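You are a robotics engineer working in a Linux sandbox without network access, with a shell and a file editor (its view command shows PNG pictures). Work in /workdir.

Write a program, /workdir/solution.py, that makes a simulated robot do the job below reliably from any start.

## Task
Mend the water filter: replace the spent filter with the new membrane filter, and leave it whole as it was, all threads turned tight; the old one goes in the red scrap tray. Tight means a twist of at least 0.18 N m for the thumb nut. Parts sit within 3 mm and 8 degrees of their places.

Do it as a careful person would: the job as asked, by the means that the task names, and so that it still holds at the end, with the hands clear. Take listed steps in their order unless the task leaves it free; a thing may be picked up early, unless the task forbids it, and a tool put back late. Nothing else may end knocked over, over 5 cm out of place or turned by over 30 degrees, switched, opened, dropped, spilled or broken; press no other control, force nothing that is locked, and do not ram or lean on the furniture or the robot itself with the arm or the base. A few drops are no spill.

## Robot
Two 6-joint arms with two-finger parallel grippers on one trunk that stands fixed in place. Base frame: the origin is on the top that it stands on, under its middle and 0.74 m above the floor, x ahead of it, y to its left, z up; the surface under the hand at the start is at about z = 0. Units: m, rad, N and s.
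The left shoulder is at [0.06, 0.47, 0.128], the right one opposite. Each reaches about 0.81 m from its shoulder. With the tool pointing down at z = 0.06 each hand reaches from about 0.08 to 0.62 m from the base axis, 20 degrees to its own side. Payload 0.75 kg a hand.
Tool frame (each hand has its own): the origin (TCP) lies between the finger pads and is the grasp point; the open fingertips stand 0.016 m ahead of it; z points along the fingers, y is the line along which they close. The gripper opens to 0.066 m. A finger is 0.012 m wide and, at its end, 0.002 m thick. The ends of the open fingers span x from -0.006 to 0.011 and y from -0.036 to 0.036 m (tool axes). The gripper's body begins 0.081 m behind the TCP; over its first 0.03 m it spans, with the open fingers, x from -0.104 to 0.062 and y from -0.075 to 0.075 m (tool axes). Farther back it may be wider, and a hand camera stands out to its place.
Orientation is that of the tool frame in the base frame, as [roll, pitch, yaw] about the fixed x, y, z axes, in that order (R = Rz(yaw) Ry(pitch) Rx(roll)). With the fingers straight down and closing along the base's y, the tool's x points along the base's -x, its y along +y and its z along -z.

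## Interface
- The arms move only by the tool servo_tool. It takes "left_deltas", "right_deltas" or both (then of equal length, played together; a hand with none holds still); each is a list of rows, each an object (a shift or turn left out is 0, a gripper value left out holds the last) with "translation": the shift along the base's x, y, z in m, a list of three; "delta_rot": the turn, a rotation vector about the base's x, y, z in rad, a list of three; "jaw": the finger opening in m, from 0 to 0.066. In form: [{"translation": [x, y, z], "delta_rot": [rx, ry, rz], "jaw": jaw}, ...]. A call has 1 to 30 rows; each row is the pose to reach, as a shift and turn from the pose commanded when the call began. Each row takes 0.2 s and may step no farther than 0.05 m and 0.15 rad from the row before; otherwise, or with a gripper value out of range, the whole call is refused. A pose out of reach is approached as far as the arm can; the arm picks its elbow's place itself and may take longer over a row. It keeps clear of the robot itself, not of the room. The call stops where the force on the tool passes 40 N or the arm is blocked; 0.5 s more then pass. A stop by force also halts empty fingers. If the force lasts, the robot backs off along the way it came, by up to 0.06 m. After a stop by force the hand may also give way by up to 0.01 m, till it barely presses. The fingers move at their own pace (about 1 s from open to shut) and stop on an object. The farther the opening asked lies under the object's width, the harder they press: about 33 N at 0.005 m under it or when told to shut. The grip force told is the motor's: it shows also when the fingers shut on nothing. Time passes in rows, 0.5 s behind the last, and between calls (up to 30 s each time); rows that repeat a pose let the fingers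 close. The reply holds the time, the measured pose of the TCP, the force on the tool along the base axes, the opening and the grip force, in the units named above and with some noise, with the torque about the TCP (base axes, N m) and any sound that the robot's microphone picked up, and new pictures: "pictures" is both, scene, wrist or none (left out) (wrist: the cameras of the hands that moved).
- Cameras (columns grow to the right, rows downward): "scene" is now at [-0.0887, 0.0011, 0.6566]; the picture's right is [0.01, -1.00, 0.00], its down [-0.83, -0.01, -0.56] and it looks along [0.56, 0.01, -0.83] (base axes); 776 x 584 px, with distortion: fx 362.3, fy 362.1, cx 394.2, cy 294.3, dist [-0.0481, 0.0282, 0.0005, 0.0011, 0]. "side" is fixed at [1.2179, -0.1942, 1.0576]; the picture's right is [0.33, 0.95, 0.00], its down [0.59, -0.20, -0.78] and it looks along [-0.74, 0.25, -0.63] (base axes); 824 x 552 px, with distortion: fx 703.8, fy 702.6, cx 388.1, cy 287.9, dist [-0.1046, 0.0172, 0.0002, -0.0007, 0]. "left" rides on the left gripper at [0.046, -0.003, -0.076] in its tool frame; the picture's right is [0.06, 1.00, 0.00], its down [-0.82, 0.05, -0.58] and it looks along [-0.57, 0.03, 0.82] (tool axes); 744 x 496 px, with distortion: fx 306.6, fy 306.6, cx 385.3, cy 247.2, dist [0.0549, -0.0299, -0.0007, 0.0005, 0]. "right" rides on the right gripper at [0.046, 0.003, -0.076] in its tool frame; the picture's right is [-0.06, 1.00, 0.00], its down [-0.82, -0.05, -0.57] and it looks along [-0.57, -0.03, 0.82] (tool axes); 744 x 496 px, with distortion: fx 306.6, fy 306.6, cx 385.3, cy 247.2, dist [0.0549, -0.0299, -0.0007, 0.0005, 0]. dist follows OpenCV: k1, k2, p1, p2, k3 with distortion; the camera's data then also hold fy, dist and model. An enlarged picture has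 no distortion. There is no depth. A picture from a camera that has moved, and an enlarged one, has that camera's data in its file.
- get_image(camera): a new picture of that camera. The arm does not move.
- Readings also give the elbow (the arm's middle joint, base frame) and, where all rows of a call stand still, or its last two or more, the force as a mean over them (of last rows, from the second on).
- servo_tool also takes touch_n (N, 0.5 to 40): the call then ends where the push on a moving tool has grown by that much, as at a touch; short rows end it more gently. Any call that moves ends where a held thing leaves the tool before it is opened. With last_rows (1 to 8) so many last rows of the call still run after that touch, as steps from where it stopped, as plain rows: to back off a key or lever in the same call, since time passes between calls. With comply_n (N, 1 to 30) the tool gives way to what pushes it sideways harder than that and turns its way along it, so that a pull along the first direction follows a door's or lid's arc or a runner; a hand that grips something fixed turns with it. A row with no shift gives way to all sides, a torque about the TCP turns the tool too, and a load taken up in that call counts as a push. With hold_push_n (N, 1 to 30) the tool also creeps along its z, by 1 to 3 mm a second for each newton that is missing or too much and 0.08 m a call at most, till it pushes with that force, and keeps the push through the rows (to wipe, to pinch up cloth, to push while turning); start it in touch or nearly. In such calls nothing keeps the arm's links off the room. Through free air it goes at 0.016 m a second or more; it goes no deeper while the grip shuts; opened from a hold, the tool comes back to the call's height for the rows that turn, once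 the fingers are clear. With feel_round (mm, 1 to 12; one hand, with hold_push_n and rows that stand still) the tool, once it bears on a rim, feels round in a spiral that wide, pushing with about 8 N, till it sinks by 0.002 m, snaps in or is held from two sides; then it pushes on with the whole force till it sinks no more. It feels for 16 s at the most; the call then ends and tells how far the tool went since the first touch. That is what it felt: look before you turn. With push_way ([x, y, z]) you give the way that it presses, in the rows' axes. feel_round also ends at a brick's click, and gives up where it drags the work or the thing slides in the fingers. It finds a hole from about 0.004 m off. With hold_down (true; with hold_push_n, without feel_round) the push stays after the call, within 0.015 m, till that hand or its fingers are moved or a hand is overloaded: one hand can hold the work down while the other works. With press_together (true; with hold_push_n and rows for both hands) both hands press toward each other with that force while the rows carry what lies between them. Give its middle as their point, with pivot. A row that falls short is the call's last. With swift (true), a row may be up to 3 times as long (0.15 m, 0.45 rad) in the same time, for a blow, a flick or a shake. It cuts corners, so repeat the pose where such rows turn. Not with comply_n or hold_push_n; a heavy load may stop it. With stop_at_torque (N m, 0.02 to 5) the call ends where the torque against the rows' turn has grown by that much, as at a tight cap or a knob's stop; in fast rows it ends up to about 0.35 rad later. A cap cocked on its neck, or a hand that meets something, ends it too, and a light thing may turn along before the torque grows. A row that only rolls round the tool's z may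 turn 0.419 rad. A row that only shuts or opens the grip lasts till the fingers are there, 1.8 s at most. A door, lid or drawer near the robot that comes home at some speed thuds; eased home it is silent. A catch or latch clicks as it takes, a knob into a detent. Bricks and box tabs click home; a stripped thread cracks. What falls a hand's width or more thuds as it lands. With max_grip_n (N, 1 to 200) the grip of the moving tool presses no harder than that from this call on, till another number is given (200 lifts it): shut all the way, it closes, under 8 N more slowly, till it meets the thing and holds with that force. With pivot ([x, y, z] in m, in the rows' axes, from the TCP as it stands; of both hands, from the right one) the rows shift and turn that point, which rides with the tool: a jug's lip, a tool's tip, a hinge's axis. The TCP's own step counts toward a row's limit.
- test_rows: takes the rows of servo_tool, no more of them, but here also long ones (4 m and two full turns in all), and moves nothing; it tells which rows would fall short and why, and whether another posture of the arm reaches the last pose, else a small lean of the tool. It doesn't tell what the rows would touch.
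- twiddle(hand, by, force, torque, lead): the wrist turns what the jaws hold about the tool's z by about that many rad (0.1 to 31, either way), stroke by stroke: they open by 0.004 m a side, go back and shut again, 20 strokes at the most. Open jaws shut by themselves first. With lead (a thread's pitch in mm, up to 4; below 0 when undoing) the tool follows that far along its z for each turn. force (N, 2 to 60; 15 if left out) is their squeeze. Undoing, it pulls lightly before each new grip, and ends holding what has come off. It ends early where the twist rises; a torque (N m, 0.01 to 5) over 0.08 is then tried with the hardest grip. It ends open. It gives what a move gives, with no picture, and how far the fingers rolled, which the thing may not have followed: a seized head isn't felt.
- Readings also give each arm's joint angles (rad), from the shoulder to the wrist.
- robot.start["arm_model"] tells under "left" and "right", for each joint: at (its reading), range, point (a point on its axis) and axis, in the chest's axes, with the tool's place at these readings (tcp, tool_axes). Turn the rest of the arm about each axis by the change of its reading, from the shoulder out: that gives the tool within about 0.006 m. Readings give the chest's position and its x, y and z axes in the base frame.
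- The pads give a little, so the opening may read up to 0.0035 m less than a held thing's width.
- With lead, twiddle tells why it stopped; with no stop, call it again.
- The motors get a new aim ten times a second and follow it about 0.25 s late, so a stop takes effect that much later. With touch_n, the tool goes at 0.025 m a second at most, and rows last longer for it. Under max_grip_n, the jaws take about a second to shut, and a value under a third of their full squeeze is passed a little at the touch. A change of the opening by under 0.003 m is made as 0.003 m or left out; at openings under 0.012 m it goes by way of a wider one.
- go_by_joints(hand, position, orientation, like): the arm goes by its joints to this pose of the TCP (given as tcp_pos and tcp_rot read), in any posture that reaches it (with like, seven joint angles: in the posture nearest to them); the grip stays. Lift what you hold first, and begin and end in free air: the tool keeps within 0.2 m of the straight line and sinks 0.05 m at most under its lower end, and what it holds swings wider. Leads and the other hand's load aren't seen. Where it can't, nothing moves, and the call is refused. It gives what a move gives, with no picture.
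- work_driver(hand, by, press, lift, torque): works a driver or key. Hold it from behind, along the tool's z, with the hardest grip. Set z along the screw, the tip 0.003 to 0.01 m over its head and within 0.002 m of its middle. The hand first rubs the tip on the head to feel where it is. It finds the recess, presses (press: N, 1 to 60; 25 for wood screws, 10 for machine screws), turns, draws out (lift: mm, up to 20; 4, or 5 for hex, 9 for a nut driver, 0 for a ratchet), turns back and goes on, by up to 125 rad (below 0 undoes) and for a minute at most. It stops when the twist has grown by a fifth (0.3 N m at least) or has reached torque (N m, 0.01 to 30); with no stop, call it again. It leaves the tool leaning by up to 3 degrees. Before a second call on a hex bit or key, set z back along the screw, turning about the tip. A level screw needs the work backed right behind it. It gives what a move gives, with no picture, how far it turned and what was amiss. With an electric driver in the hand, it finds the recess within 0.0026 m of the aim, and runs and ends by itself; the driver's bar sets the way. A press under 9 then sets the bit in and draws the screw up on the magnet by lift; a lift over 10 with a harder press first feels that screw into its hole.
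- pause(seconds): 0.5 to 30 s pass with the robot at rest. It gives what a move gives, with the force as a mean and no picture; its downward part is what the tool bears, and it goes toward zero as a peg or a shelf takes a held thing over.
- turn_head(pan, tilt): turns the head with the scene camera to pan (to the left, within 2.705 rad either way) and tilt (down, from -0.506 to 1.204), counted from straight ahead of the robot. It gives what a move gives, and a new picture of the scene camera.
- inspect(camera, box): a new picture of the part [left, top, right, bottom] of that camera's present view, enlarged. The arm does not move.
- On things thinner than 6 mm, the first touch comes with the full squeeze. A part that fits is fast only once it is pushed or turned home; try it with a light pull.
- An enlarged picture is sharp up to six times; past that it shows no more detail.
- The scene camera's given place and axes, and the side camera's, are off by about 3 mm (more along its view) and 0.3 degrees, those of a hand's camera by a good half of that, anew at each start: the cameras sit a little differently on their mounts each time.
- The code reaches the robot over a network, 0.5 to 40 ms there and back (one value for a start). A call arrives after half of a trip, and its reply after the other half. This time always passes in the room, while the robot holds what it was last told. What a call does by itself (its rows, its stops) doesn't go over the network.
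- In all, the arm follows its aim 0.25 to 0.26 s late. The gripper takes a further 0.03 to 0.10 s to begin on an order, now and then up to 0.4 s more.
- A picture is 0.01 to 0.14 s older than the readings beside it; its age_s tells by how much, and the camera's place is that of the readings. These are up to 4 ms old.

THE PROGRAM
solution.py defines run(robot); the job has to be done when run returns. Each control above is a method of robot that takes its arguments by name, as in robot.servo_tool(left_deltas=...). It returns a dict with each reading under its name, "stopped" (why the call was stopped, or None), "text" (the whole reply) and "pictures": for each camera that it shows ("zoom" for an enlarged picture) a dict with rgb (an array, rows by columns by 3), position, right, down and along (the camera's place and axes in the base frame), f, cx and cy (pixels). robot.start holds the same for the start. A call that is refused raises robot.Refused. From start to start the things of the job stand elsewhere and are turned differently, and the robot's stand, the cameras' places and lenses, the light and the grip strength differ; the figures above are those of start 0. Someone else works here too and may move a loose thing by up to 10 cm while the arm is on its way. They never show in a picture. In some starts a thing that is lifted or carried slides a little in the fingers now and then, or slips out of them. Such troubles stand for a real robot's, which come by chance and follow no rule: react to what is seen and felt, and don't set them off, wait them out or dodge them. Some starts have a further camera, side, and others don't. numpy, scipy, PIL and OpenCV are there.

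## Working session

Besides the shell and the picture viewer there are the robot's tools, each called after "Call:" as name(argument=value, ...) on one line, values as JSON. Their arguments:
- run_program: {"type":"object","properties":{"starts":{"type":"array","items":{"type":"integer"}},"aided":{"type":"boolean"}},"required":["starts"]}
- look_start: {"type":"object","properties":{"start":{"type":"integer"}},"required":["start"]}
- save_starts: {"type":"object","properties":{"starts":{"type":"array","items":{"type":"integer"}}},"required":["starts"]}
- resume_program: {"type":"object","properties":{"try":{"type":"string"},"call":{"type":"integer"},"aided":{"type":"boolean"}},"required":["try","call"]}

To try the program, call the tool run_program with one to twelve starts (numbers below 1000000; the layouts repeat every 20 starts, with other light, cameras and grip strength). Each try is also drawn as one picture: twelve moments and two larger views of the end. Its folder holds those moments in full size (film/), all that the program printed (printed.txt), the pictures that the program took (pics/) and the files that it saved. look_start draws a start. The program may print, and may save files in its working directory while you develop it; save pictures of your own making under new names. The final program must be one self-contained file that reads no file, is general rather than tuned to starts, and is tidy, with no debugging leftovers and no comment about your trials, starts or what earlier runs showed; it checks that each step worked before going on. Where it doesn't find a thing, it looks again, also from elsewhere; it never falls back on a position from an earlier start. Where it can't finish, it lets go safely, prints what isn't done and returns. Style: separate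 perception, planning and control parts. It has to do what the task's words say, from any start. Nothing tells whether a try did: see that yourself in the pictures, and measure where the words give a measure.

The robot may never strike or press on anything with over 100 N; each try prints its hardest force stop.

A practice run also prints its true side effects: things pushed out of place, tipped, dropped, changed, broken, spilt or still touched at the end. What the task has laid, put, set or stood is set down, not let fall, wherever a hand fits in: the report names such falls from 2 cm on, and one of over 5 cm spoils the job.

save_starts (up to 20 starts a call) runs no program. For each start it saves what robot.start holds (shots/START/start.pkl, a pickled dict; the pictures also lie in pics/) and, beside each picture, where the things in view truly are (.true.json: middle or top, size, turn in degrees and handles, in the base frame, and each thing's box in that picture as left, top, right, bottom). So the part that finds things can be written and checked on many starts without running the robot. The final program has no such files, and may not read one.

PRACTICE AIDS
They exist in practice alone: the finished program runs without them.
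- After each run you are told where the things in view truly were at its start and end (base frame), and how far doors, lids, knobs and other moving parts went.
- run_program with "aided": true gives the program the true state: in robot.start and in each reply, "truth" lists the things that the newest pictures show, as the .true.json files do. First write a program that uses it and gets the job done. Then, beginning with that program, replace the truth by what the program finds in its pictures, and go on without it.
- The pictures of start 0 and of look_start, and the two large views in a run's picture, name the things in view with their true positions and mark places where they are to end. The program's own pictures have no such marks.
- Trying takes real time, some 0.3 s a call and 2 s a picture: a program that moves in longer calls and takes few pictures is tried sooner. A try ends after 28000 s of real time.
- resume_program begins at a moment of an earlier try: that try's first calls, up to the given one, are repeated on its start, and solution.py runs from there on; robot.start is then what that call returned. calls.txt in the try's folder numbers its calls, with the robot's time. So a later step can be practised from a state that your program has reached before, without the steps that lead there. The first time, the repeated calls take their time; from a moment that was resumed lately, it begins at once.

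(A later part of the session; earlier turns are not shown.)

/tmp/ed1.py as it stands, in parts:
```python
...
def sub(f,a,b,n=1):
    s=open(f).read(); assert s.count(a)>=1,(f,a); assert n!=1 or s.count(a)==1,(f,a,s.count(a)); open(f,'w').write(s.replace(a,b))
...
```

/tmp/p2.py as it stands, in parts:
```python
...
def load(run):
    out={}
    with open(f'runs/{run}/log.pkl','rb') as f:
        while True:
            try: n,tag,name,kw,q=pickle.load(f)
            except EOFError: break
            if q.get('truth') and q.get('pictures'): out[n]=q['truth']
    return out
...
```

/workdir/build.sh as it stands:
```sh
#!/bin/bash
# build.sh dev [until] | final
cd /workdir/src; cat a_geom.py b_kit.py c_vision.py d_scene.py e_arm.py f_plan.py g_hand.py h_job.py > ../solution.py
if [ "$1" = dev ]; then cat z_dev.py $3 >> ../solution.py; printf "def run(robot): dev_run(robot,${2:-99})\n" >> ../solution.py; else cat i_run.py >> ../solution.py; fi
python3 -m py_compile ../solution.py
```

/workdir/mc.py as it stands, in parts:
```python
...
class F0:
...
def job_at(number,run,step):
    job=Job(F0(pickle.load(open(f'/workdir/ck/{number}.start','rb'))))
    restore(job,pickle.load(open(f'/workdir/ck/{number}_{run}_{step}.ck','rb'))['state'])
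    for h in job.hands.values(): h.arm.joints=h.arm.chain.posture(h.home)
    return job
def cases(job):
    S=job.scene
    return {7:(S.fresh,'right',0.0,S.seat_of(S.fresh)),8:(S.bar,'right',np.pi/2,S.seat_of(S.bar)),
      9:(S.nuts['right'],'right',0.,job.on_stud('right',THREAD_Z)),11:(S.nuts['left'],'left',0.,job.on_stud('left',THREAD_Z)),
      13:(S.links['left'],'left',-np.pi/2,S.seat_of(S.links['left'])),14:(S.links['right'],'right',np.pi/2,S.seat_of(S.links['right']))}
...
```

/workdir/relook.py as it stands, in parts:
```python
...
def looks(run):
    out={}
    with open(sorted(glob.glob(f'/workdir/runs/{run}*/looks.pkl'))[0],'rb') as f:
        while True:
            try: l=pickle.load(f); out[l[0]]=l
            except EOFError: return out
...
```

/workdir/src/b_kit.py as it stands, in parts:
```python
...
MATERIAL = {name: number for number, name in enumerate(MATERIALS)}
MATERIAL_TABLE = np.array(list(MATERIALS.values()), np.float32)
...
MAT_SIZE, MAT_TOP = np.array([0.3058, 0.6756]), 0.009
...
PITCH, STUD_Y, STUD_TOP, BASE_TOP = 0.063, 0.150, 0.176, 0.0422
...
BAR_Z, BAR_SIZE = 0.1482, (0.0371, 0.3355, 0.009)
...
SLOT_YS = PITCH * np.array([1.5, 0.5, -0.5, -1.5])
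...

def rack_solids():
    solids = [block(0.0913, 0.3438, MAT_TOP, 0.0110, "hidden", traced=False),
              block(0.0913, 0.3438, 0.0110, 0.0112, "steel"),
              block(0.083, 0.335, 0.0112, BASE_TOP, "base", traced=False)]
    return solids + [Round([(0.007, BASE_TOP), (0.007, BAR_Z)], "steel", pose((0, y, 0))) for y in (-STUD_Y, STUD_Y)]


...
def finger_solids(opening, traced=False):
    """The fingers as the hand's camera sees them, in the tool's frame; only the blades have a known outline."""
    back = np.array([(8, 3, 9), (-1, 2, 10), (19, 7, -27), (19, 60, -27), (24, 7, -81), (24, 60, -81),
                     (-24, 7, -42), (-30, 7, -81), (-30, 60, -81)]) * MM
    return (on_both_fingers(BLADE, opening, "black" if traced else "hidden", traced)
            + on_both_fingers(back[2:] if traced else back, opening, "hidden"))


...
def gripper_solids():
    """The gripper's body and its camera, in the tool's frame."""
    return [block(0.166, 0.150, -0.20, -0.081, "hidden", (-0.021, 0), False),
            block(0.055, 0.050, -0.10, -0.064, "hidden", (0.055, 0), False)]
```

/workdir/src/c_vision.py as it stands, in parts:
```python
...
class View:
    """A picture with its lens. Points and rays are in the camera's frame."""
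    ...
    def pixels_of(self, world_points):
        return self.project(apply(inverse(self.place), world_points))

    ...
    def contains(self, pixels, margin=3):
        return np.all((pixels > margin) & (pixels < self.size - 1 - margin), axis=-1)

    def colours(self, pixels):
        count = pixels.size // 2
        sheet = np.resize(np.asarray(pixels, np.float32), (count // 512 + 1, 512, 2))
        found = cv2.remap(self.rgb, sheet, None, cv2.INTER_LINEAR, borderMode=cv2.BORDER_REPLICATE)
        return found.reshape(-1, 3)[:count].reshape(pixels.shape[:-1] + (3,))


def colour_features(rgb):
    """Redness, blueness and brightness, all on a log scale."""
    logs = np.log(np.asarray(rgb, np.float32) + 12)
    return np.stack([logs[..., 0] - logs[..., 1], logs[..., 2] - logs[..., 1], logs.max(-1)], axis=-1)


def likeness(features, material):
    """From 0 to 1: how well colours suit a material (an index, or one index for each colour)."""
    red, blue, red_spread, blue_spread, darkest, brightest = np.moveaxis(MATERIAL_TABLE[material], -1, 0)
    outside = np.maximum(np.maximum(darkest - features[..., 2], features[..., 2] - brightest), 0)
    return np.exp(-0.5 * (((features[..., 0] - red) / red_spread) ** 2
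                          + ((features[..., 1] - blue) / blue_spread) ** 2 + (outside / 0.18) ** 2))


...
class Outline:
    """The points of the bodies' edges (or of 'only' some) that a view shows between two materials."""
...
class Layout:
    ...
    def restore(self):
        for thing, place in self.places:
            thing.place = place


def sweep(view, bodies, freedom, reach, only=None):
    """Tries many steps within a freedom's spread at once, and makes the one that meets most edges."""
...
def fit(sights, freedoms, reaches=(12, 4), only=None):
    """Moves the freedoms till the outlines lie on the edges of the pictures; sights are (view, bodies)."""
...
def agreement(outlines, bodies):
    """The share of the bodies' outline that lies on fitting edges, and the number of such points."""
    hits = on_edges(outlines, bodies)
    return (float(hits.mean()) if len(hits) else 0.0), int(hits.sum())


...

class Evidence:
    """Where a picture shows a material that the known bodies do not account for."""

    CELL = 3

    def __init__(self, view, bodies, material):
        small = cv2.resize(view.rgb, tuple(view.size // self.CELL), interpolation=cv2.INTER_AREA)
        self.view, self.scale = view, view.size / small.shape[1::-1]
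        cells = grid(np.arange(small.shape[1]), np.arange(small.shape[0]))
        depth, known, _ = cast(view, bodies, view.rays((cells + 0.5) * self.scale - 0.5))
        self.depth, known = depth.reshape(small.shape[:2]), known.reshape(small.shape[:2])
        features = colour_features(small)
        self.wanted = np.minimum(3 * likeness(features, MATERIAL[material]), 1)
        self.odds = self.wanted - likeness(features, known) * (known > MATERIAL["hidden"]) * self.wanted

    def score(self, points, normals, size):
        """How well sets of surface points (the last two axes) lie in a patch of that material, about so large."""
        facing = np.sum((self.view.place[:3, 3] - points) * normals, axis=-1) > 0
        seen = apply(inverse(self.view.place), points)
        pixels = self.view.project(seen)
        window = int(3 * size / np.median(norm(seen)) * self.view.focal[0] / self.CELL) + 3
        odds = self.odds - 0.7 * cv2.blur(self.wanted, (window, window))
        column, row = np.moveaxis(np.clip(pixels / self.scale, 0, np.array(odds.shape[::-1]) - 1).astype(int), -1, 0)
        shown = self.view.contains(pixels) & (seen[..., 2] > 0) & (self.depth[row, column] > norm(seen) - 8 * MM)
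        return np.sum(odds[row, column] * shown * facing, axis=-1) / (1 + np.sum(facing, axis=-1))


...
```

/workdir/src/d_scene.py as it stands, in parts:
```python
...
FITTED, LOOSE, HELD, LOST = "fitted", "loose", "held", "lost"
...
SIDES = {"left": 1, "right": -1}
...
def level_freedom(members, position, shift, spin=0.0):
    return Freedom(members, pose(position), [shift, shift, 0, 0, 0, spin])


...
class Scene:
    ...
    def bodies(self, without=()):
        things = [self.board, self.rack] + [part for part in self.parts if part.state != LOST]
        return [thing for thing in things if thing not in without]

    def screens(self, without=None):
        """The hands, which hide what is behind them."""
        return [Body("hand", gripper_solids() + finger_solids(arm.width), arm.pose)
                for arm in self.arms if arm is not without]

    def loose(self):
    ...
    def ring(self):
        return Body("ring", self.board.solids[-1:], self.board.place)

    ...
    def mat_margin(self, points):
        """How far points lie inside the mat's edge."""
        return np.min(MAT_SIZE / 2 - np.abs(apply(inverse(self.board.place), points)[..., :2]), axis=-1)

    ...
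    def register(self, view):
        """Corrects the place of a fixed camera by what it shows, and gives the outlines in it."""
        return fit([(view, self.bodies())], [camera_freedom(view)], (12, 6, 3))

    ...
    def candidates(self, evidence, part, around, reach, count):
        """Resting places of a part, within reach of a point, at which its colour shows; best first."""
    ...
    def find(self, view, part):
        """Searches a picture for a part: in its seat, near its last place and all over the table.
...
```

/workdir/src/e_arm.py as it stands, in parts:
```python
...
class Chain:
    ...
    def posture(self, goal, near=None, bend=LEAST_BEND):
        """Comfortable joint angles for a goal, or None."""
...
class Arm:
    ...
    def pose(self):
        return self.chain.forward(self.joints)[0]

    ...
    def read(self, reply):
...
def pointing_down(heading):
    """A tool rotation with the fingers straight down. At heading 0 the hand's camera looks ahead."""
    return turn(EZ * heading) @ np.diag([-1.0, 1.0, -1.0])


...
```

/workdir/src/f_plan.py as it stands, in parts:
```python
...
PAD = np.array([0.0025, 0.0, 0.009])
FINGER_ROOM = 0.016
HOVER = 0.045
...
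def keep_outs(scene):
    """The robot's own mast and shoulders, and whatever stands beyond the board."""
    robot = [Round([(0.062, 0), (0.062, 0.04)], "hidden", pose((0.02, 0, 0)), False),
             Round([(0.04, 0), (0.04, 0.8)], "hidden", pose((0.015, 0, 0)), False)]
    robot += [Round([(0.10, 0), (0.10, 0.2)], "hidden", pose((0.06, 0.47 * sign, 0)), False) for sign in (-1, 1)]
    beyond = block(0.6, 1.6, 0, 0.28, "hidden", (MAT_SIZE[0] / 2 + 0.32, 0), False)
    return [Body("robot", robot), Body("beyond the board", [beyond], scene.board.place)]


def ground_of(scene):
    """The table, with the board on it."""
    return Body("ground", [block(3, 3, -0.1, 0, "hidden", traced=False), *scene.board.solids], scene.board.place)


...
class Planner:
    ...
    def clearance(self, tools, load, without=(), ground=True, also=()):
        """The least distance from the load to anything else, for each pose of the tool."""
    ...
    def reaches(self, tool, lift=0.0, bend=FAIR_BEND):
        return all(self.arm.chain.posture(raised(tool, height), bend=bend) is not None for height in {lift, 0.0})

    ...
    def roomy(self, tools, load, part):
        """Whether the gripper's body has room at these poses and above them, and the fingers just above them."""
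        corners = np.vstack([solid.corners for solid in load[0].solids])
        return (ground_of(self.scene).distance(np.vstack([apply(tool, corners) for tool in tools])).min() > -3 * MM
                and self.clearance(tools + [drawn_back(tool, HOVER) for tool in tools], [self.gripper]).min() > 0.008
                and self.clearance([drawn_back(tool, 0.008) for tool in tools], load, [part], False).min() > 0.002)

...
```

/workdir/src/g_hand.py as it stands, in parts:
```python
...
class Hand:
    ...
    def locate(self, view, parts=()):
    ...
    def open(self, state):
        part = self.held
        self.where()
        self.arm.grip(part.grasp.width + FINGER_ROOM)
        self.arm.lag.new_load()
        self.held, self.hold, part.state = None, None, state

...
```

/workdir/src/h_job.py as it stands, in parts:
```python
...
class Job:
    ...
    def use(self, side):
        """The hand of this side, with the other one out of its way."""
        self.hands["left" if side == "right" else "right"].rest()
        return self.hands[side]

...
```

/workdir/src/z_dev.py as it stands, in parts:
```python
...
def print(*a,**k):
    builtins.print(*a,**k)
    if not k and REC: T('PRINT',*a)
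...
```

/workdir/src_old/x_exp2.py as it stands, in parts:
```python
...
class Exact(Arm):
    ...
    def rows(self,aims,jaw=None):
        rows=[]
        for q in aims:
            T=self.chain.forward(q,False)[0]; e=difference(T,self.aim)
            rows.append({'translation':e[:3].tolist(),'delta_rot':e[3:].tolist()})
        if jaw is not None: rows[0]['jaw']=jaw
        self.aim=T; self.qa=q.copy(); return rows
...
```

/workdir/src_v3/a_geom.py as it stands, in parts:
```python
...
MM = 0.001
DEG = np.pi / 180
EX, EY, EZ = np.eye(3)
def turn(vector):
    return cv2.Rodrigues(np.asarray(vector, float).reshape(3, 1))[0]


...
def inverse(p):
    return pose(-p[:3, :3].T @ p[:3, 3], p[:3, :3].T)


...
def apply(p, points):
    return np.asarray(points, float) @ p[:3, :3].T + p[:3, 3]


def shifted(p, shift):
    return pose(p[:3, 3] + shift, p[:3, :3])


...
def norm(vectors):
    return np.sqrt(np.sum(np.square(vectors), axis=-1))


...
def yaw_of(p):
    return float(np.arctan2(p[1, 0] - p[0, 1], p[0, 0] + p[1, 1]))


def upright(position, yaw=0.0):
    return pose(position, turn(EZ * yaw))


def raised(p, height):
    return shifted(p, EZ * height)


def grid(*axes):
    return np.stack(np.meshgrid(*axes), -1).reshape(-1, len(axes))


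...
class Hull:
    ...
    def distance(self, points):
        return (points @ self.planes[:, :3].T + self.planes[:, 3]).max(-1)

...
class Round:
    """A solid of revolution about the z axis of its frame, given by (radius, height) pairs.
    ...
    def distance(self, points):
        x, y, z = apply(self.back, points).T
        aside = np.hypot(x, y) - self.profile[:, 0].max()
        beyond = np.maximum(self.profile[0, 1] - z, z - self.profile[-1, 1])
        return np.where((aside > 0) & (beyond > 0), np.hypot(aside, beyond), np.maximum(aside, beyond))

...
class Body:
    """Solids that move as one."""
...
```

```bash
cd /workdir && cat > mc2.py <<'E'
exec(open('/workdir/mc.py').read().split("if __name__")[0])
import collections
def pinch(job):
    S=job.scene; part=S.bar; out=[]
    for h in job.hands.values():
        P=h.planner; load=P.load(part.grasp.width+FINGER_ROOM)
        for off,way,lean in sorted(grid([0,.04,-.04,.08,-.08,.12,-.12,.158,-.158],[90,270],np.arange(-40,41,10)).tolist(),key=lambda o:abs(o[0])*300+abs(o[2])):
            grip=pose(EZ*part.grasp.height+EY*off,pointing_down(way*DEG)@turn(-EY*lean*DEG))@pose(-PAD)
            t=part.place@grip
            if P.reaches(t,HOVER) and P.roomy([t],load,part): out.append((h.side,off,way,lean)); break
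    return out
def rake(job):
    S=job.scene; part=S.bar; out=[]
    away=1 if (part.centre-S.rack.place[:3,3])[0]<-.125 else -1
    side=np.sign(part.place[0,0])*away
    for h in job.hands.values():
        P=h.planner; load=P.load(0.)
        for way,lean,off in sorted(grid(np.arange(0,360,45),np.arange(0,46,5),[0,.04,-.04]).tolist(),key=lambda o:o[1]+abs(o[2])*300):
            t=part.place@pose((-side*(BAR_SIZE[0]/2+.008),off,.002),turn(EY*side*lean*DEG)@pointing_down(way*DEG))@pose((-.004,0,-.0165))
            if P.reaches(t,HOVER) and P.clearance([t,raised(t,HOVER)],[P.gripper]).min()>.008 and P.clearance([t,raised(t,.008)],load,[part],False).min()>.002 and ground_of(S).distance(apply(t,P.gripper_points)).min()>.005: out.append((h.side,off,way,lean)); break
    return out
rng=np.random.default_rng(int(sys.argv[1])); tally=collections.Counter()
for number in map(int,sys.argv[2:]):
    job=job_at(number,'012',8); S=job.scene; part,side,heading,place=cases(job)[8]; p0=part.place; n=0
    while n<16:
        a=rng.uniform(0,2*np.pi); d=rng.uniform(.01,.1)
        part.place=upright(p0[:3,3]+d*np.array([np.cos(a),np.sin(a),0]),yaw_of(p0)+rng.uniform(-30,30)*DEG*(rng.random()<.6))
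        pts=apply(part.place,part.points); m=S.mat_margin(pts); part.place[2,3]=MAT_TOP*(m.max()>0); pts=apply(part.place,part.points)
        if m.max()>0 and S.mat_margin(part.centre)<0.003: continue
        if min(b.distance(pts+EZ*.002).min() for b in S.bodies([part,S.board])+[S.ring()]+keep_outs(S))<0.002: continue
        h=job.hands[side]
        if h.planner.grip(part,[part.place,place],heading) is not None: continue
        n+=1
        print(number,((part.centre-S.rack.place[:3,3])[:2]*1e3).round().tolist(),round(yaw_of(part.place)/DEG),'pinch',pinch(job),'rake',rake(job),flush=True)
E
export OMP_NUM_THREADS=1; (timeout 500 python3 mc2.py 1 53 > /tmp/mc1.txt 2>&1 &); timeout 500 python3 mc2.py 2 54; sleep 20; cat /tmp/mc1.txt
```

```text
54 [-104.0, -21.0] 0 pinch [('right', -0.158, 270.0, 0.0)] rake [('left', 0.0, 270.0, 20.0), ('right', 0.0, 90.0, 20.0)]
54 [-108.0, -25.0] 12 pinch [('left', 0.08, 270.0, 10.0), ('right', 0.04, 90.0, -10.0)] rake [('left', 0.0, 225.0, 25.0), ('right', 0.0, 90.0, 20.0)]
54 [-184.0, -28.0] 0 pinch [('left', -0.04, 270.0, -10.0), ('right', -0.04, 270.0, -10.0)] rake [('left', 0.0, 90.0, 15.0), ('right', 0.0, 90.0, 15.0)]
54 [-83.0, -23.0] 0 pinch [] rake [('left', 0.0, 270.0, 30.0), ('right', 0.0, 90.0, 30.0)]
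54 [-82.0, -30.0] 0 pinch [] rake [('left', 0.0, 270.0, 30.0), ('right', 0.0, 90.0, 30.0)]
54 [-186.0, -14.0] 0 pinch [('left', -0.08, 270.0, 0.0), ('right', -0.08, 270.0, 0.0)] rake [('left', 0.0, 90.0, 20.0), ('right', 0.0, 90.0, 20.0)]
54 [-90.0, -16.0] 7 pinch [] rake [('left', 0.0, 270.0, 30.0), ('right', 0.0, 90.0, 25.0)]
54 [-189.0, -41.0] 0 pinch [('left', -0.08, 270.0, 10.0), ('right', -0.04, 270.0, -10.0)] rake [('left', -0.04, 45.0, 5.0), ('right', -0.04, 45.0, 5.0)]
54 [-94.0, -53.0] -2 pinch [('right', -0.12, 270.0, 0.0)] rake [('left', 0.0, 225.0, 25.0), ('right', 0.0, 90.0, 25.0)]
54 [-99.0, 16.0] 0 pinch [('right', -0.158, 270.0, -20.0)] rake [('left', 0.0, 270.0, 20.0), ('right', 0.0, 90.0, 20.0)]
54 [-87.0, -35.0] 6 pinch [('right', -0.158, 270.0, -30.0)] rake [('left', 0.0, 270.0, 30.0), ('right', 0.0, 90.0, 30.0)]
54 [-99.0, -21.0] 0 pinch [('right', -0.158, 270.0, 0.0)] rake [('left', 0.0, 270.0, 20.0), ('right', 0.0, 90.0, 20.0)]
54 [-81.0, -2.0] 0 pinch [] rake [('left', 0.0, 270.0, 30.0), ('right', 0.0, 90.0, 30.0)]
54 [-182.0, -55.0] 0 pinch [('left', -0.04, 270.0, 0.0), ('right', -0.04, 270.0, 0.0)] rake [('left', -0.04, 45.0, 0.0), ('right', -0.04, 45.0, 0.0)]
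54 [-69.0, -15.0] 0 pinch [] rake []
54 [-99.0, -53.0] 0 pinch [('right', -0.12, 270.0, -10.0)] rake [('left', 0.0, 225.0, 20.0), ('right', 0.0, 90.0, 20.0)]
53 [-159.0, 39.0] -12 pinch [('left', 0.04, 90.0, -10.0), ('right', 0.12, 90.0, 20.0)] rake [('left', 0.04, 135.0, 10.0), ('right', 0.04, 135.0, 10.0)]
53 [-90.0, -79.0] 0 pinch [] rake [('left', 0.0, 315.0, 40.0), ('right', -0.04, 225.0, 25.0)]
53 [-70.0, 35.0] 0 pinch [] rake []
53 [-82.0, -61.0] 5 pinch [('right', -0.158, 270.0, -10.0)] rake [('left', 0.0, 225.0, 30.0), ('right', 0.0, 225.0, 30.0)]
53 [-147.0, -5.0] 11 pinch [('left', -0.08, 270.0, 0.0), ('right', -0.08, 270.0, 0.0)] rake [('right', 0.0, 90.0, 20.0)]
53 [-105.0, -70.0] 3 pinch [('left', 0.12, 90.0, 0.0), ('right', 0.12, 90.0, 0.0)] rake [('left', 0.0, 225.0, 25.0), ('right', 0.0, 225.0, 25.0)]
53 [-103.0, 10.0] 0 pinch [('right', -0.158, 270.0, -20.0)] rake []
53 [-157.0, -37.0] 0 pinch [('left', 0.12, 90.0, -20.0), ('right', -0.08, 270.0, 0.0)] rake [('left', -0.04, 45.0, 10.0), ('right', -0.04, 45.0, 10.0)]
53 [-148.0, -66.0] -7 pinch [('left', 0.08, 270.0, 10.0), ('right', -0.08, 90.0, 0.0)] rake [('left', -0.04, 45.0, 0.0), ('right', -0.04, 45.0, 0.0)]
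53 [-82.0, -84.0] 0 pinch [] rake [('left', 0.0, 225.0, 35.0), ('right', 0.0, 225.0, 35.0)]
53 [-157.0, 6.0] -22 pinch [('left', 0.08, 90.0, 0.0), ('right', 0.08, 90.0, 0.0)] rake [('right', 0.04, 135.0, 15.0)]
53 [-101.0, 46.0] 0 pinch [] rake [('left', 0.04, 45.0, 35.0), ('right', 0.04, 90.0, 20.0)]
53 [-157.0, -35.0] -20 pinch [('right', -0.08, 270.0, -10.0)] rake [('left', -0.04, 90.0, 20.0), ('right', -0.04, 90.0, 20.0)]
53 [-108.0, 8.0] 3 pinch [('left', 0.04, 90.0, 0.0), ('right', 0.04, 90.0, 0.0)] rake [('right', 0.04, 90.0, 15.0)]
53 [-103.0, 18.0] 0 pinch [] rake []
53 [-154.0, -8.0] 28 pinch [('left', 0.158, 90.0, -10.0)] rake [('left', -0.04, 45.0, 5.0), ('right', -0.04, 45.0, 5.0)]
```

```bash
cd /workdir && sed -n 1,30p relook.py && cat > f1.py <<'E'
exec(open('/workdir/mc.py').read().split("if __name__")[0])
def stream(f):
    with open(f,'rb') as fh:
        while True:
            try: yield pickle.load(fh)
            except EOFError: return
def pic(p): return dict(p,rgb=cv2.imdecode(p['rgb'],1))
def open_run(run):
    L={n:(name,kw,q) for n,tag,name,kw,q in stream(f'/workdir/runs/{run}/log.pkl')}
    K={k[0]:k for k in stream(f'/workdir/runs/{run}/looks.pkl')}
    s=dict(L[0][2]); s['pictures']={c:pic(p) for c,p in s['pictures'].items()}
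    return L,K,Job(F0(s))
def view_at(L,K,job,n):
    (cam,p),=L[n][2]['pictures'].items(); k=K[min((m for m in K if m>=n),default=max(K))]; restore(job,k[3]); S=job.scene
    if cam in SIDES:
        h=job.hands[cam]; h.locate(View(pic(p))); return h.view
    for h in job.hands.values(): h.arm.joints=h.arm.chain.posture(h.home)
    if cam=='scene': v=View(pic(p)); S.register(v); return v
    v=View(pic(L[n-1][2]['pictures']['scene'])); S.register(v); z=View(pic(p)); z.place=v.place; return z
def draw(view,bodies,only):
    im=view.rgb[...,::-1].astype(np.uint8).copy(); o=Outline(view,bodies,3,only)
    for p in o.pixels: cv2.circle(im,tuple(np.round(p).astype(int).tolist()),1,(0,0,255),-1)
    return im
if __name__=='__main__':
    L,K,job=open_run('012_start77'); rows=[]
    for n in (658,660,662,665,667):
        v=view_at(L,K,job,n); S=job.scene; part=S.links['left']
        bodies=S.bodies([part])+S.screens()+[part]; ev=Evidence(v,bodies[:-1],part.material)
        c=S.candidates(ev,part,part.centre,.15,4); print(n,[(p[:2,3]*1e3).round().tolist() for p in c])
        part.place=upright((.119,.249,0),0); fr=level_freedom([part],part.centre,.006,.07); sweep(v,bodies,fr,20,[part]); print('  true fit',agreement(fit([(v,bodies)],[fr],(6,3),[part]),[part]),part.place[:2,3])
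        f=colour_features(v.colours(v.pixels_of(apply(part.place,np.array([[0,0,.033],[0,.03,.034],[0,-.03,.034],[-.04,0,0],[-.04,.05,0],[-.04,-.05,0]]))))); print(f.round(2).tolist())
        rows.append(np.hstack([cv2.resize(draw(v,bodies,[part]),(496,330)),cv2.resize(cv2.cvtColor((ev.odds*255).astype(np.uint8),8),(496,330))]))
    cv2.imwrite('v/a.png',np.vstack(rows[:4]))
E
OMP_NUM_THREADS=1 python3 f1.py
```

```text
"""relook.py RUN N [N...]: redo the logged looks with the present code and draw them"""
import sys,os,pickle,glob
import numpy as np
from PIL import Image
np.set_printoptions(precision=2,suppress=True,linewidth=200)
src=''.join(open(f'/workdir/{os.environ.get("SRC","src")}/{f}.py').read() for f in 'a_geom b_kit c_vision d_scene e_arm f_plan g_hand h_job z_dev'.split())
exec(compile(src,'src','exec'))
D={}; exec(open('/workdir/dev.py').read(),D); loadlog,pic,tile=D['loadlog'],D['pic'],D['tile']
D.update({k:v for k,v in globals().items() if k in('Outline','cast','apply','inverse')}); draw=D['draw']
class Fake:
    Refused=Exception
    def __init__(s,L):
        s.start=dict(L[0][4]); s.start['pictures']={c:pic(L[0][4],c) for c in L[0][4]['pictures']}
def looks(run):
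    out={}
    with open(sorted(glob.glob(f'/workdir/runs/{run}*/looks.pkl'))[0],'rb') as f:
        while True:
            try: l=pickle.load(f); out[l[0]]=l
            except EOFError: return out
def setup(run):
    L=loadlog(run); number=run.split('start')[1].split('_')[0]
    F=Fake(L)
    if 'arm_model' not in F.start or F.start['clock']>0.5: F.start=pickle.load(open(f'/workdir/ck/{number}.start','rb'))
    return {l[0]:l for l in L},looks(run),F
def prepare(ctx,n):
    L,K,F=ctx; _,side,names,st=K[n]; job=Job(F); restore(job,st); h=job.hands[side]
    return job,h,View(pic(L[n][4])),[p for p in job.scene.parts if p.name in names]
if __name__=='__main__':
    ctx=setup(sys.argv[1]); ims=[]
    for n in map(int,sys.argv[2:]):
658 [[67.0, 326.0], [40.0, 343.0], [22.0, 327.0], [19.0, 71.0]]
  true fit (0.9012345679012346, 146) [0.11937681 0.25093889]
[[-0.009999999776482582, -0.029999999329447746, 5.5], [-0.009999999776482582, -0.029999999329447746, 5.510000228881836], [-0.009999999776482582, -0.03999999910593033, 5.489999771118164], [0.019999999552965164, -0.10000000149011612, 5.239999771118164], [0.019999999552965164, -0.09000000357627869, 5.320000171661377], [0.019999999552965164, -0.10999999940395355, 5.230000019073486]]
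660 [[47.0, 326.0], [47.0, 343.0], [108.0, 357.0], [127.0, 345.0]]
  true fit (1.0, 58) [0.11883947 0.25073802]
[[-0.0, 0.0, 5.590000152587891], [-0.009999999776482582, 0.0, 5.579999923706055], [-0.0, 0.0, 5.590000152587891], [0.009999999776482582, -0.07999999821186066, 5.429999828338623], [0.009999999776482582, -0.07999999821186066, 5.46999979019165], [0.009999999776482582, -0.09000000357627869, 5.449999809265137]]
662 [[90.0, 80.0], [67.0, 51.0], [74.0, 112.0], [104.0, 114.0]]
  true fit (1.0, 83) [0.11944485 0.25113018]
[[-0.009999999776482582, 0.009999999776482582, 5.539999961853027], [-0.009999999776482582, 0.009999999776482582, 5.539999961853027], [-0.009999999776482582, 0.009999999776482582, 5.539999961853027], [0.009999999776482582, -0.09000000357627869, 5.380000114440918], [0.009999999776482582, -0.07999999821186066, 5.409999847412109], [0.009999999776482582, -0.09000000357627869, 5.389999866485596]]
665 [[83.0, 313.0], [67.0, 302.0], [81.0, 326.0], [130.0, 342.0]]
  true fit (0.9642857142857143, 54) [0.11946076 0.25132028]
[[0.0, 0.0, 5.590000152587891], [0.0, 0.0, 5.590000152587891], [0.0, 0.0, 5.590000152587891], [0.009999999776482582, -0.07999999821186066, 5.449999809265137], [0.009999999776482582, -0.07999999821186066, 5.480000019073486], [0.009999999776482582, -0.07999999821186066, 5.489999771118164]]
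667 [[-9.0, 342.0], [-21.0, 51.0], [6.0, 357.0], [40.0, 343.0]]
  true fit (0.9444444444444444, 34) [0.11921247 0.25066458]
[[-0.0, 0.0, 5.559999942779541], [-0.0, 0.0, 5.559999942779541], [-0.0, 0.0, 5.570000171661377], [0.009999999776482582, -0.09000000357627869, 5.400000095367432], [0.019999999552965164, -0.07999999821186066, 5.480000019073486], [0.009999999776482582, -0.09000000357627869, 5.360000133514404]]
```

```bash
cd /workdir && cp -r src src_v4 && cat /tmp/ed1.py && python3 - <<'E'
exec(open('/tmp/ed1.py').read())
sub('c_vision.py','''class Evidence:
''','''def unlike_table(features, material):
    """From 0 to 1: how well colours stand out as a material's from the pale table, as this picture shows that."""
    told = MATERIAL_TABLE[MATERIAL["table"], :2]
    pale = np.minimum(3 * likeness(features, MATERIAL["table"]), 1)
    table = np.median(features[pale > 0.9, :2], axis=0) if np.mean(pale > 0.9) > 0.15 else told
    way = MATERIAL_TABLE[material, :2] - told
    return 1 - pale * np.clip(1.3 - 2 * (features[..., :2] - table) @ way / (way @ way), 0, 1)


class Evidence:
''')
sub('c_vision.py','''np.minimum(3 * likeness(features, MATERIAL[material]), 1)
''','''np.minimum(3 * likeness(features, MATERIAL[material]), 1) * unlike_table(features, MATERIAL[material])
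''')
E
./build.sh dev 99; OMP_NUM_THREADS=1 python3 f1.py | grep -v "^\[\[\|true fit"; ls runs/012_start54/film runs/012_start54/pics | head -24
```

```text
import re
def sub(f,a,b,n=1):
    s=open(f).read(); assert s.count(a)>=1,(f,a); assert n!=1 or s.count(a)==1,(f,a,s.count(a)); open(f,'w').write(s.replace(a,b))
def between(f,a,b,new):
    s=open(f).read(); i=s.index(a); j=s.index(b,i) if b else len(s); open(f,'w').write(s[:i]+new+s[j:])
658 [[67.0, 326.0], [40.0, 343.0], [22.0, 327.0], [19.0, 71.0]]
660 [[47.0, 326.0], [47.0, 343.0], [108.0, 357.0], [127.0, 345.0]]
662 [[90.0, 80.0], [67.0, 51.0], [74.0, 112.0], [104.0, 114.0]]
665 [[83.0, 313.0], [67.0, 302.0], [81.0, 326.0], [130.0, 342.0]]
667 [[-9.0, 342.0], [-21.0, 51.0], [6.0, 357.0], [40.0, 343.0]]
runs/012_start54/film:
00_0s.png
01_24s.png
02_64s.png
03_101s.png
04_165s.png
05_236s.png
06_374s.png
07_513s.png
08_635s.png
09_746s.png
10_919s.png
11_1008s.png

runs/012_start54/pics:
000_left.json
000_left.png
000_right.json
000_right.png
000_scene.json
000_scene.png
000_side.json
000_side.png
001_scene.jsonTraceback (most recent call last):
  File "<stdin>", line 2, in <module>
  File "<string>", line 3, in sub
FileNotFoundError: [Errno 2] No such file or directory: 'c_vision.py'
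```

```bash
cd /workdir/src && python3 - <<'E'
exec(open('/tmp/ed1.py').read())
sub('c_vision.py','''class Evidence:
''','''def unlike_table(features, material):
    """From 0 to 1: how well colours stand out as a material's from the pale table, as this picture shows that."""
    told = MATERIAL_TABLE[MATERIAL["table"], :2]
    pale = np.minimum(3 * likeness(features, MATERIAL["table"]), 1)
    table = np.median(features[pale > 0.9, :2], axis=0) if np.mean(pale > 0.9) > 0.15 else told
    way = MATERIAL_TABLE[material, :2] - told
    return 1 - pale * np.clip(1.3 - 2 * (features[..., :2] - table) @ way / (way @ way), 0, 1)


class Evidence:
''')
sub('c_vision.py','''np.minimum(3 * likeness(features, MATERIAL[material]), 1)
''','''np.minimum(3 * likeness(features, MATERIAL[material]), 1) * unlike_table(features, MATERIAL[material])
''')
E
cd ..; ./build.sh dev 99; OMP_NUM_THREADS=1 python3 f1.py | grep -v "^\[\[\|true fit"; python3 -c "
from PIL import Image; print(Image.open('runs/012_start54/film/05_236s.png').size)"
```

```text
658 [[-15.0, 51.0], [-19.0, 74.0], [33.0, 78.0], [37.0, 74.0]]
660 [[98.0, 248.0], [121.0, 255.0], [17.0, 55.0], [144.0, 229.0]]
662 [[121.0, 248.0], [145.0, 255.0], [150.0, 222.0], [115.0, 289.0]]
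665 [[115.0, 261.0], [84.0, 261.0], [84.0, 227.0], [85.0, 298.0]]
667 [[178.0, 353.0], [98.0, 248.0], [123.0, 181.0], [135.0, 193.0]]
(640, 400)
```

View /workdir/v/a.png

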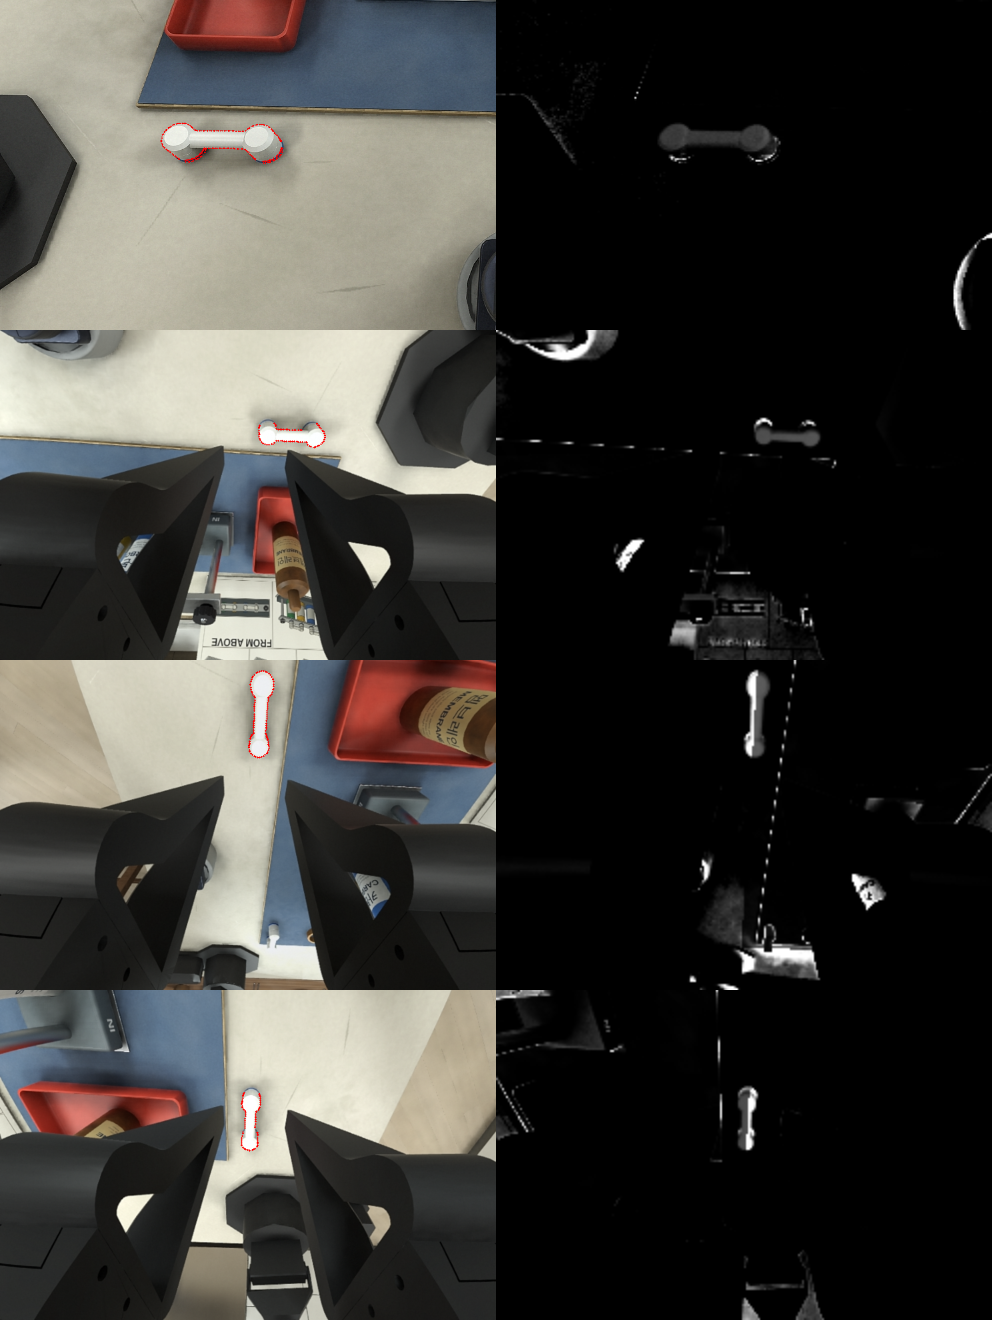

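```bash
cd /workdir/src && python3 - <<'E'
exec(open('/tmp/ed1.py').read())
sub('c_vision.py','''(known > MATERIAL["hidden"]) * self.wanted''','''(known > MATERIAL["table"]) * self.wanted''')
sub('b_kit.py','''def rack_solids():''','''def mast_foot_solids():
    return [Round([(0.062, 0), (0.062, 0.04)], "hidden", pose((0.02, 0, 0)), False)]


def rack_solids():''')
sub('d_scene.py','''        """The hands, which hide what is behind them."""
        return [Body("hand", gripper_solids() + finger_solids(arm.width), arm.pose)
                for arm in self.arms if arm is not without]
''','''        """The robot's hands and the foot of its mast, which hide what is behind them."""
        return [Body("mast", mast_foot_solids())] + [Body("hand", gripper_solids() + finger_solids(arm.width), arm.pose)
                                                     for arm in self.arms if arm is not without]
''')
sub('f_plan.py','''    robot = [Round([(0.062, 0), (0.062, 0.04)], "hidden", pose((0.02, 0, 0)), False),
             Round([(0.04, 0), (0.04, 0.8)], "hidden", pose((0.015, 0, 0)), False)]
''','''    robot = mast_foot_solids() + [Round([(0.04, 0), (0.04, 0.8)], "hidden", pose((0.015, 0, 0)), False)]
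''')
E
cd ..; ./build.sh dev 99; cat > f2.py <<'E'
exec(open('/workdir/f1.py').read().split("if __name__=='__main__':\n    L,K")[0])
import time
rng=np.random.default_rng(0); name=sys.argv[1]; tot=[0,0,0]
for run in sys.argv[2:]:
    L,K,job=open_run(run); S=job.scene; part=[p for p in S.parts if p.name==name][0]; res=[]; use=[]
    for n in sorted(L):
        pics=L[n][2].get('pictures')
        if n==0 or not pics or len(pics)>1: continue
        (cam,p),=pics.items()
        if cam in SIDES and n not in K: continue
        k=K[min((m for m in K if m>=n),default=max(K))]
        place,state=k[3]['parts'][name]
        if state!=LOOSE or n>max(K): continue
        v=View(pic(p)); pts=apply(place,part.points)
        if v.contains(v.pixels_of(pts)).all() and (apply(inverse(v.place),pts)[:,2]>0).all() and (cam not in SIDES or (v.pixels_of(pts)[:,1].max()<200 and norm(v.place[:3,3]-place[:3,3])<.4)): use.append((n,cam))
    hand=[u for u in use if u[1] in SIDES]; use=[u for u in use if u[1] not in SIDES][:2]+hand[::max(len(hand)//3,1)][:3]
    for n,cam in use:
        v=view_at(L,K,job,n); true=part.centre; a=rng.uniform(0,7); part.place=shifted(part.place,.08*np.array([np.cos(a),np.sin(a),0])); part.state=LOST
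        ok=S.find(v,part); e=norm(part.centre-true)*1e3; res.append('%s%d:%s'%(cam[0],n,'%.0f'%e+'L'*(not part.stands) if ok else 'none')); tot[0 if ok and e<6 else 1 if not ok else 2]+=1
    print(run,res,flush=True)
print(name,'good/none/wrong',tot)
E
export OMP_NUM_THREADS=1; (timeout 560 python3 f2.py "left pipe link" $(ls runs | grep 011_) > /tmp/mc1.txt 2>&1 &); timeout 560 python3 f2.py "left pipe link" $(ls runs | grep 012_); sleep 15; cat /tmp/mc1.txt
```

```text
012_start52 ['l331:0', 'l334:0']
012_start53 ['s626:1', 'l334:0', 'l337:0']
012_start54 ['l331:0', 'l334:0']
012_start55 ['l342:0', 'l345:0']
012_start56 ['s310:1', 's311:1']
012_start58 ['l329:0', 'l332:0']
012_start59 []
012_start60 ['l331:0', 'l334:0']
012_start64 []
012_start67 []
012_start68 []
012_start77 []
left pipe link good/none/wrong [15, 0, 0]
011_start40 ['s64:none', 's221:1']
011_start41 ['s69:none', 's239:0', 'l363:0', 'l366:0']
011_start42 ['s69:656', 's243:1']
011_start43 ['s77:none', 's241:1', 'l380:0']
011_start44 ['s98:none', 's200:6']
011_start45 ['s73:none', 's235:0', 'l363:2']
```

```bash
cd /workdir && cat /tmp/mc1.txt | tail -8; cat > mc3.py <<'E'
exec(open('/workdir/mc.py').read().split("if __name__")[0])
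import collections,time
TIP=np.array([0.0037,0,0.0163])
def slides(P,part):
    S=P.scene; points=apply(part.place,part.points[::8]); things=S.bodies([part])+keep_outs(S)
    gap=lambda shift:np.array([t.distance(raised_pts(points+shift)).min() for t in things])
    raised_pts=lambda p:p*(1,1,0)+EZ*(part.place[2,3]+.005)
    least=np.minimum(gap(0)-MM,0.003)
    for shift in sorted(grid(np.arange(-7,8)*.01,np.arange(-6,7)*.03,[0]),key=lambda s:norm(s*(1,.5,1))):
        place=shifted(part.place,shift); tool=place@pose(EZ*part.grasp.height,pointing_down(np.pi/2))@pose(-PAD)
        if (S.mat_margin(place[:3,3])>.015)==(part.place[2,3]>MAT_TOP/2) and all((gap(shift*k/4)>least).all() for k in (1,2,3,4)) and P.clearance([tool],[P.gripper],[part])[0]>.02: yield shift
def pegs(P,part,shift,two):
    load=P.load(.06 if two else 0.)
    if two: opts=grid([0,PITCH,-PITCH],[0,180],[90,270],np.arange(0,40,5))
    else: opts=grid(SLOT_YS,np.arange(0,360,45),np.arange(0,360,45),np.arange(0,40,5))
    for y,head,way,lean in sorted(opts.tolist(),key=lambda o:o[3]+abs(o[0])*150):
        R=turn(lean*DEG*np.array([np.cos(way*DEG),np.sin(way*DEG),0]))@pointing_down(head*DEG)
        t=part.place@pose((0,y,.0045),R)@pose(-TIP); tools=[t,shifted(t,shift)]
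        if all(P.reaches(t,HOVER) for t in tools) and P.roomy(tools,load,part): return (round(y*1e3),head,way,lean)
rng=np.random.default_rng(int(sys.argv[1])); tally=collections.Counter()
for number in map(int,sys.argv[2:]):
    job=job_at(number,'012',8); S=job.scene; part,side,heading,place=cases(job)[8]; p0=part.place; n=0
    while n<16:
        a=rng.uniform(0,2*np.pi); d=rng.uniform(.01,.1)
        part.place=upright(p0[:3,3]+d*np.array([np.cos(a),np.sin(a),0]),yaw_of(p0)+rng.uniform(-30,30)*DEG*(rng.random()<.6))
        pts=apply(part.place,part.points); m=S.mat_margin(pts); part.place[2,3]=MAT_TOP*(m.max()>0); pts=apply(part.place,part.points)
        if m.max()>0 and S.mat_margin(part.centre)<0.003: continue
        if min(b.distance(pts+EZ*.002).min() for b in S.bodies([part,S.board])+[S.ring()]+keep_outs(S))<0.002: continue
        h=job.hands[side]
        if h.planner.grip(part,[part.place,place],heading) is not None: continue
        n+=1; t0=time.time(); shift=next(slides(h.planner,part),None); out=[]
        if shift is not None:
            for two in (1,0):
                out.append(next(((s,r) for s in ('right','left') for r in [pegs(job.hands[s].planner,part,shift,two)] if r),None))
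        print(number,((part.centre-S.rack.place[:3,3])[:2]*1e3).round().tolist(),round(yaw_of(part.place)/DEG),'shift',shift is not None and (shift[:2]*1e3).round().tolist(),*out,'%.0fs'%(time.time()-t0),flush=True)
E
export OMP_NUM_THREADS=1; (timeout 550 python3 mc3.py 1 53 > /tmp/mc1.txt 2>&1 &); timeout 550 python3 mc3.py 2 54; sleep 20; cat /tmp/mc1.txt
```

```text
011_start42 ['s69:656', 's243:1']
011_start43 ['s77:none', 's241:1', 'l380:0']
011_start44 ['s98:none', 's200:6']
011_start45 ['s73:none', 's235:0', 'l363:2']
011_start46 ['s73:none', 's239:1']
011_start47 ['s68:none', 's233:2']
011_start48 ['s70:none', 's234:1']
011_start49 ['s69:none', 's238:1']
54 [-104.0, -21.0] 0 shift [-20.0, 0.0] ('right', (0, 0.0, 270.0, 20.0)) ('right', (32, 90.0, 225.0, 5.0)) 5s
54 [-108.0, -25.0] 12 shift [-30.0, 0.0] ('right', (-63, 180.0, 270.0, 15.0)) ('right', (32, 90.0, 225.0, 5.0)) 5s
54 [-184.0, -28.0] 0 shift [0.0, -120.0] ('right', (-63, 0.0, 90.0, 0.0)) ('right', (-32, 0.0, 0.0, 0.0)) 1s
54 [-83.0, -23.0] 0 shift [-40.0, 0.0] None ('right', (-94, 225.0, 270.0, 15.0)) 21s
54 [-82.0, -30.0] 0 shift [-40.0, 0.0] None ('right', (-94, 135.0, 315.0, 15.0)) 14s
54 [-186.0, -14.0] 0 shift [0.0, -150.0] ('right', (-63, 0.0, 90.0, 0.0)) ('right', (-32, 0.0, 0.0, 5.0)) 2s
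54 [-90.0, -16.0] 7 shift [-40.0, -30.0] ('right', (-63, 0.0, 270.0, 30.0)) ('right', (-32, 270.0, 270.0, 15.0)) 10s
54 [-189.0, -41.0] 0 shift [0.0, -120.0] ('right', (-63, 0.0, 90.0, 0.0)) ('right', (-32, 0.0, 0.0, 0.0)) 0s
54 [-94.0, -53.0] -2 shift [-30.0, 0.0] ('right', (-63, 0.0, 270.0, 25.0)) ('right', (-94, 180.0, 0.0, 0.0)) 5s
54 [-99.0, 16.0] 0 shift [-30.0, -30.0] None ('right', (32, 90.0, 270.0, 5.0)) 4s
54 [-87.0, -35.0] 6 shift [-40.0, 0.0] None ('right', (94, 90.0, 270.0, 10.0)) 12s
54 [-99.0, -21.0] 0 shift [-30.0, 0.0] None ('right', (32, 90.0, 270.0, 5.0)) 4s
54 [-81.0, -2.0] 0 shift [-40.0, 0.0] None ('right', (94, 90.0, 270.0, 15.0)) 13s
54 [-182.0, -55.0] 0 shift [0.0, -90.0] ('right', (0, 0.0, 90.0, 0.0)) ('right', (-32, 0.0, 0.0, 0.0)) 0s
54 [-69.0, -15.0] 0 shift [-60.0, 0.0] None ('right', (-94, 225.0, 270.0, 25.0)) 19s
54 [-99.0, -53.0] 0 shift [-30.0, 0.0] ('right', (-63, 180.0, 270.0, 10.0)) ('right', (32, 90.0, 270.0, 5.0)) 2s
53 [-159.0, 39.0] -12 shift [20.0, -150.0] None ('right', (32, 90.0, 180.0, 10.0)) 10s
53 [-90.0, -79.0] 0 shift [-30.0, 90.0] None ('right', (-94, 225.0, 225.0, 5.0)) 14s
53 [-70.0, 35.0] 0 shift False 1s
53 [-82.0, -61.0] 5 shift [-40.0, 120.0] None ('right', (-94, 225.0, 315.0, 15.0)) 15s
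53 [-147.0, -5.0] 11 shift [20.0, 60.0] None ('right', (-94, 225.0, 315.0, 15.0)) 14s
53 [-105.0, -70.0] 3 shift [-20.0, 90.0] None ('right', (32, 270.0, 225.0, 5.0)) 5s
53 [-103.0, 10.0] 0 shift [-20.0, 0.0] None ('right', (-32, 90.0, 225.0, 5.0)) 4s
53 [-157.0, -37.0] 0 shift [30.0, 120.0] None ('right', (-94, 270.0, 0.0, 0.0)) 6s
53 [-148.0, -66.0] -7 shift False 0s
53 [-82.0, -84.0] 0 shift [-40.0, 90.0] None ('right', (-94, 225.0, 270.0, 5.0)) 10s
53 [-157.0, 6.0] -22 shift False 0s
53 [-101.0, 46.0] 0 shift [-20.0, 0.0] None ('right', (32, 90.0, 225.0, 5.0)) 4s
53 [-157.0, -35.0] -20 shift False 0s
53 [-108.0, 8.0] 3 shift [-20.0, 60.0] None ('right', (32, 90.0, 0.0, 0.0)) 3s
53 [-103.0, 18.0] 0 shift [-20.0, 0.0] None ('right', (32, 270.0, 225.0, 5.0)) 5s
53 [-154.0, -8.0] 28 shift False 0s
```

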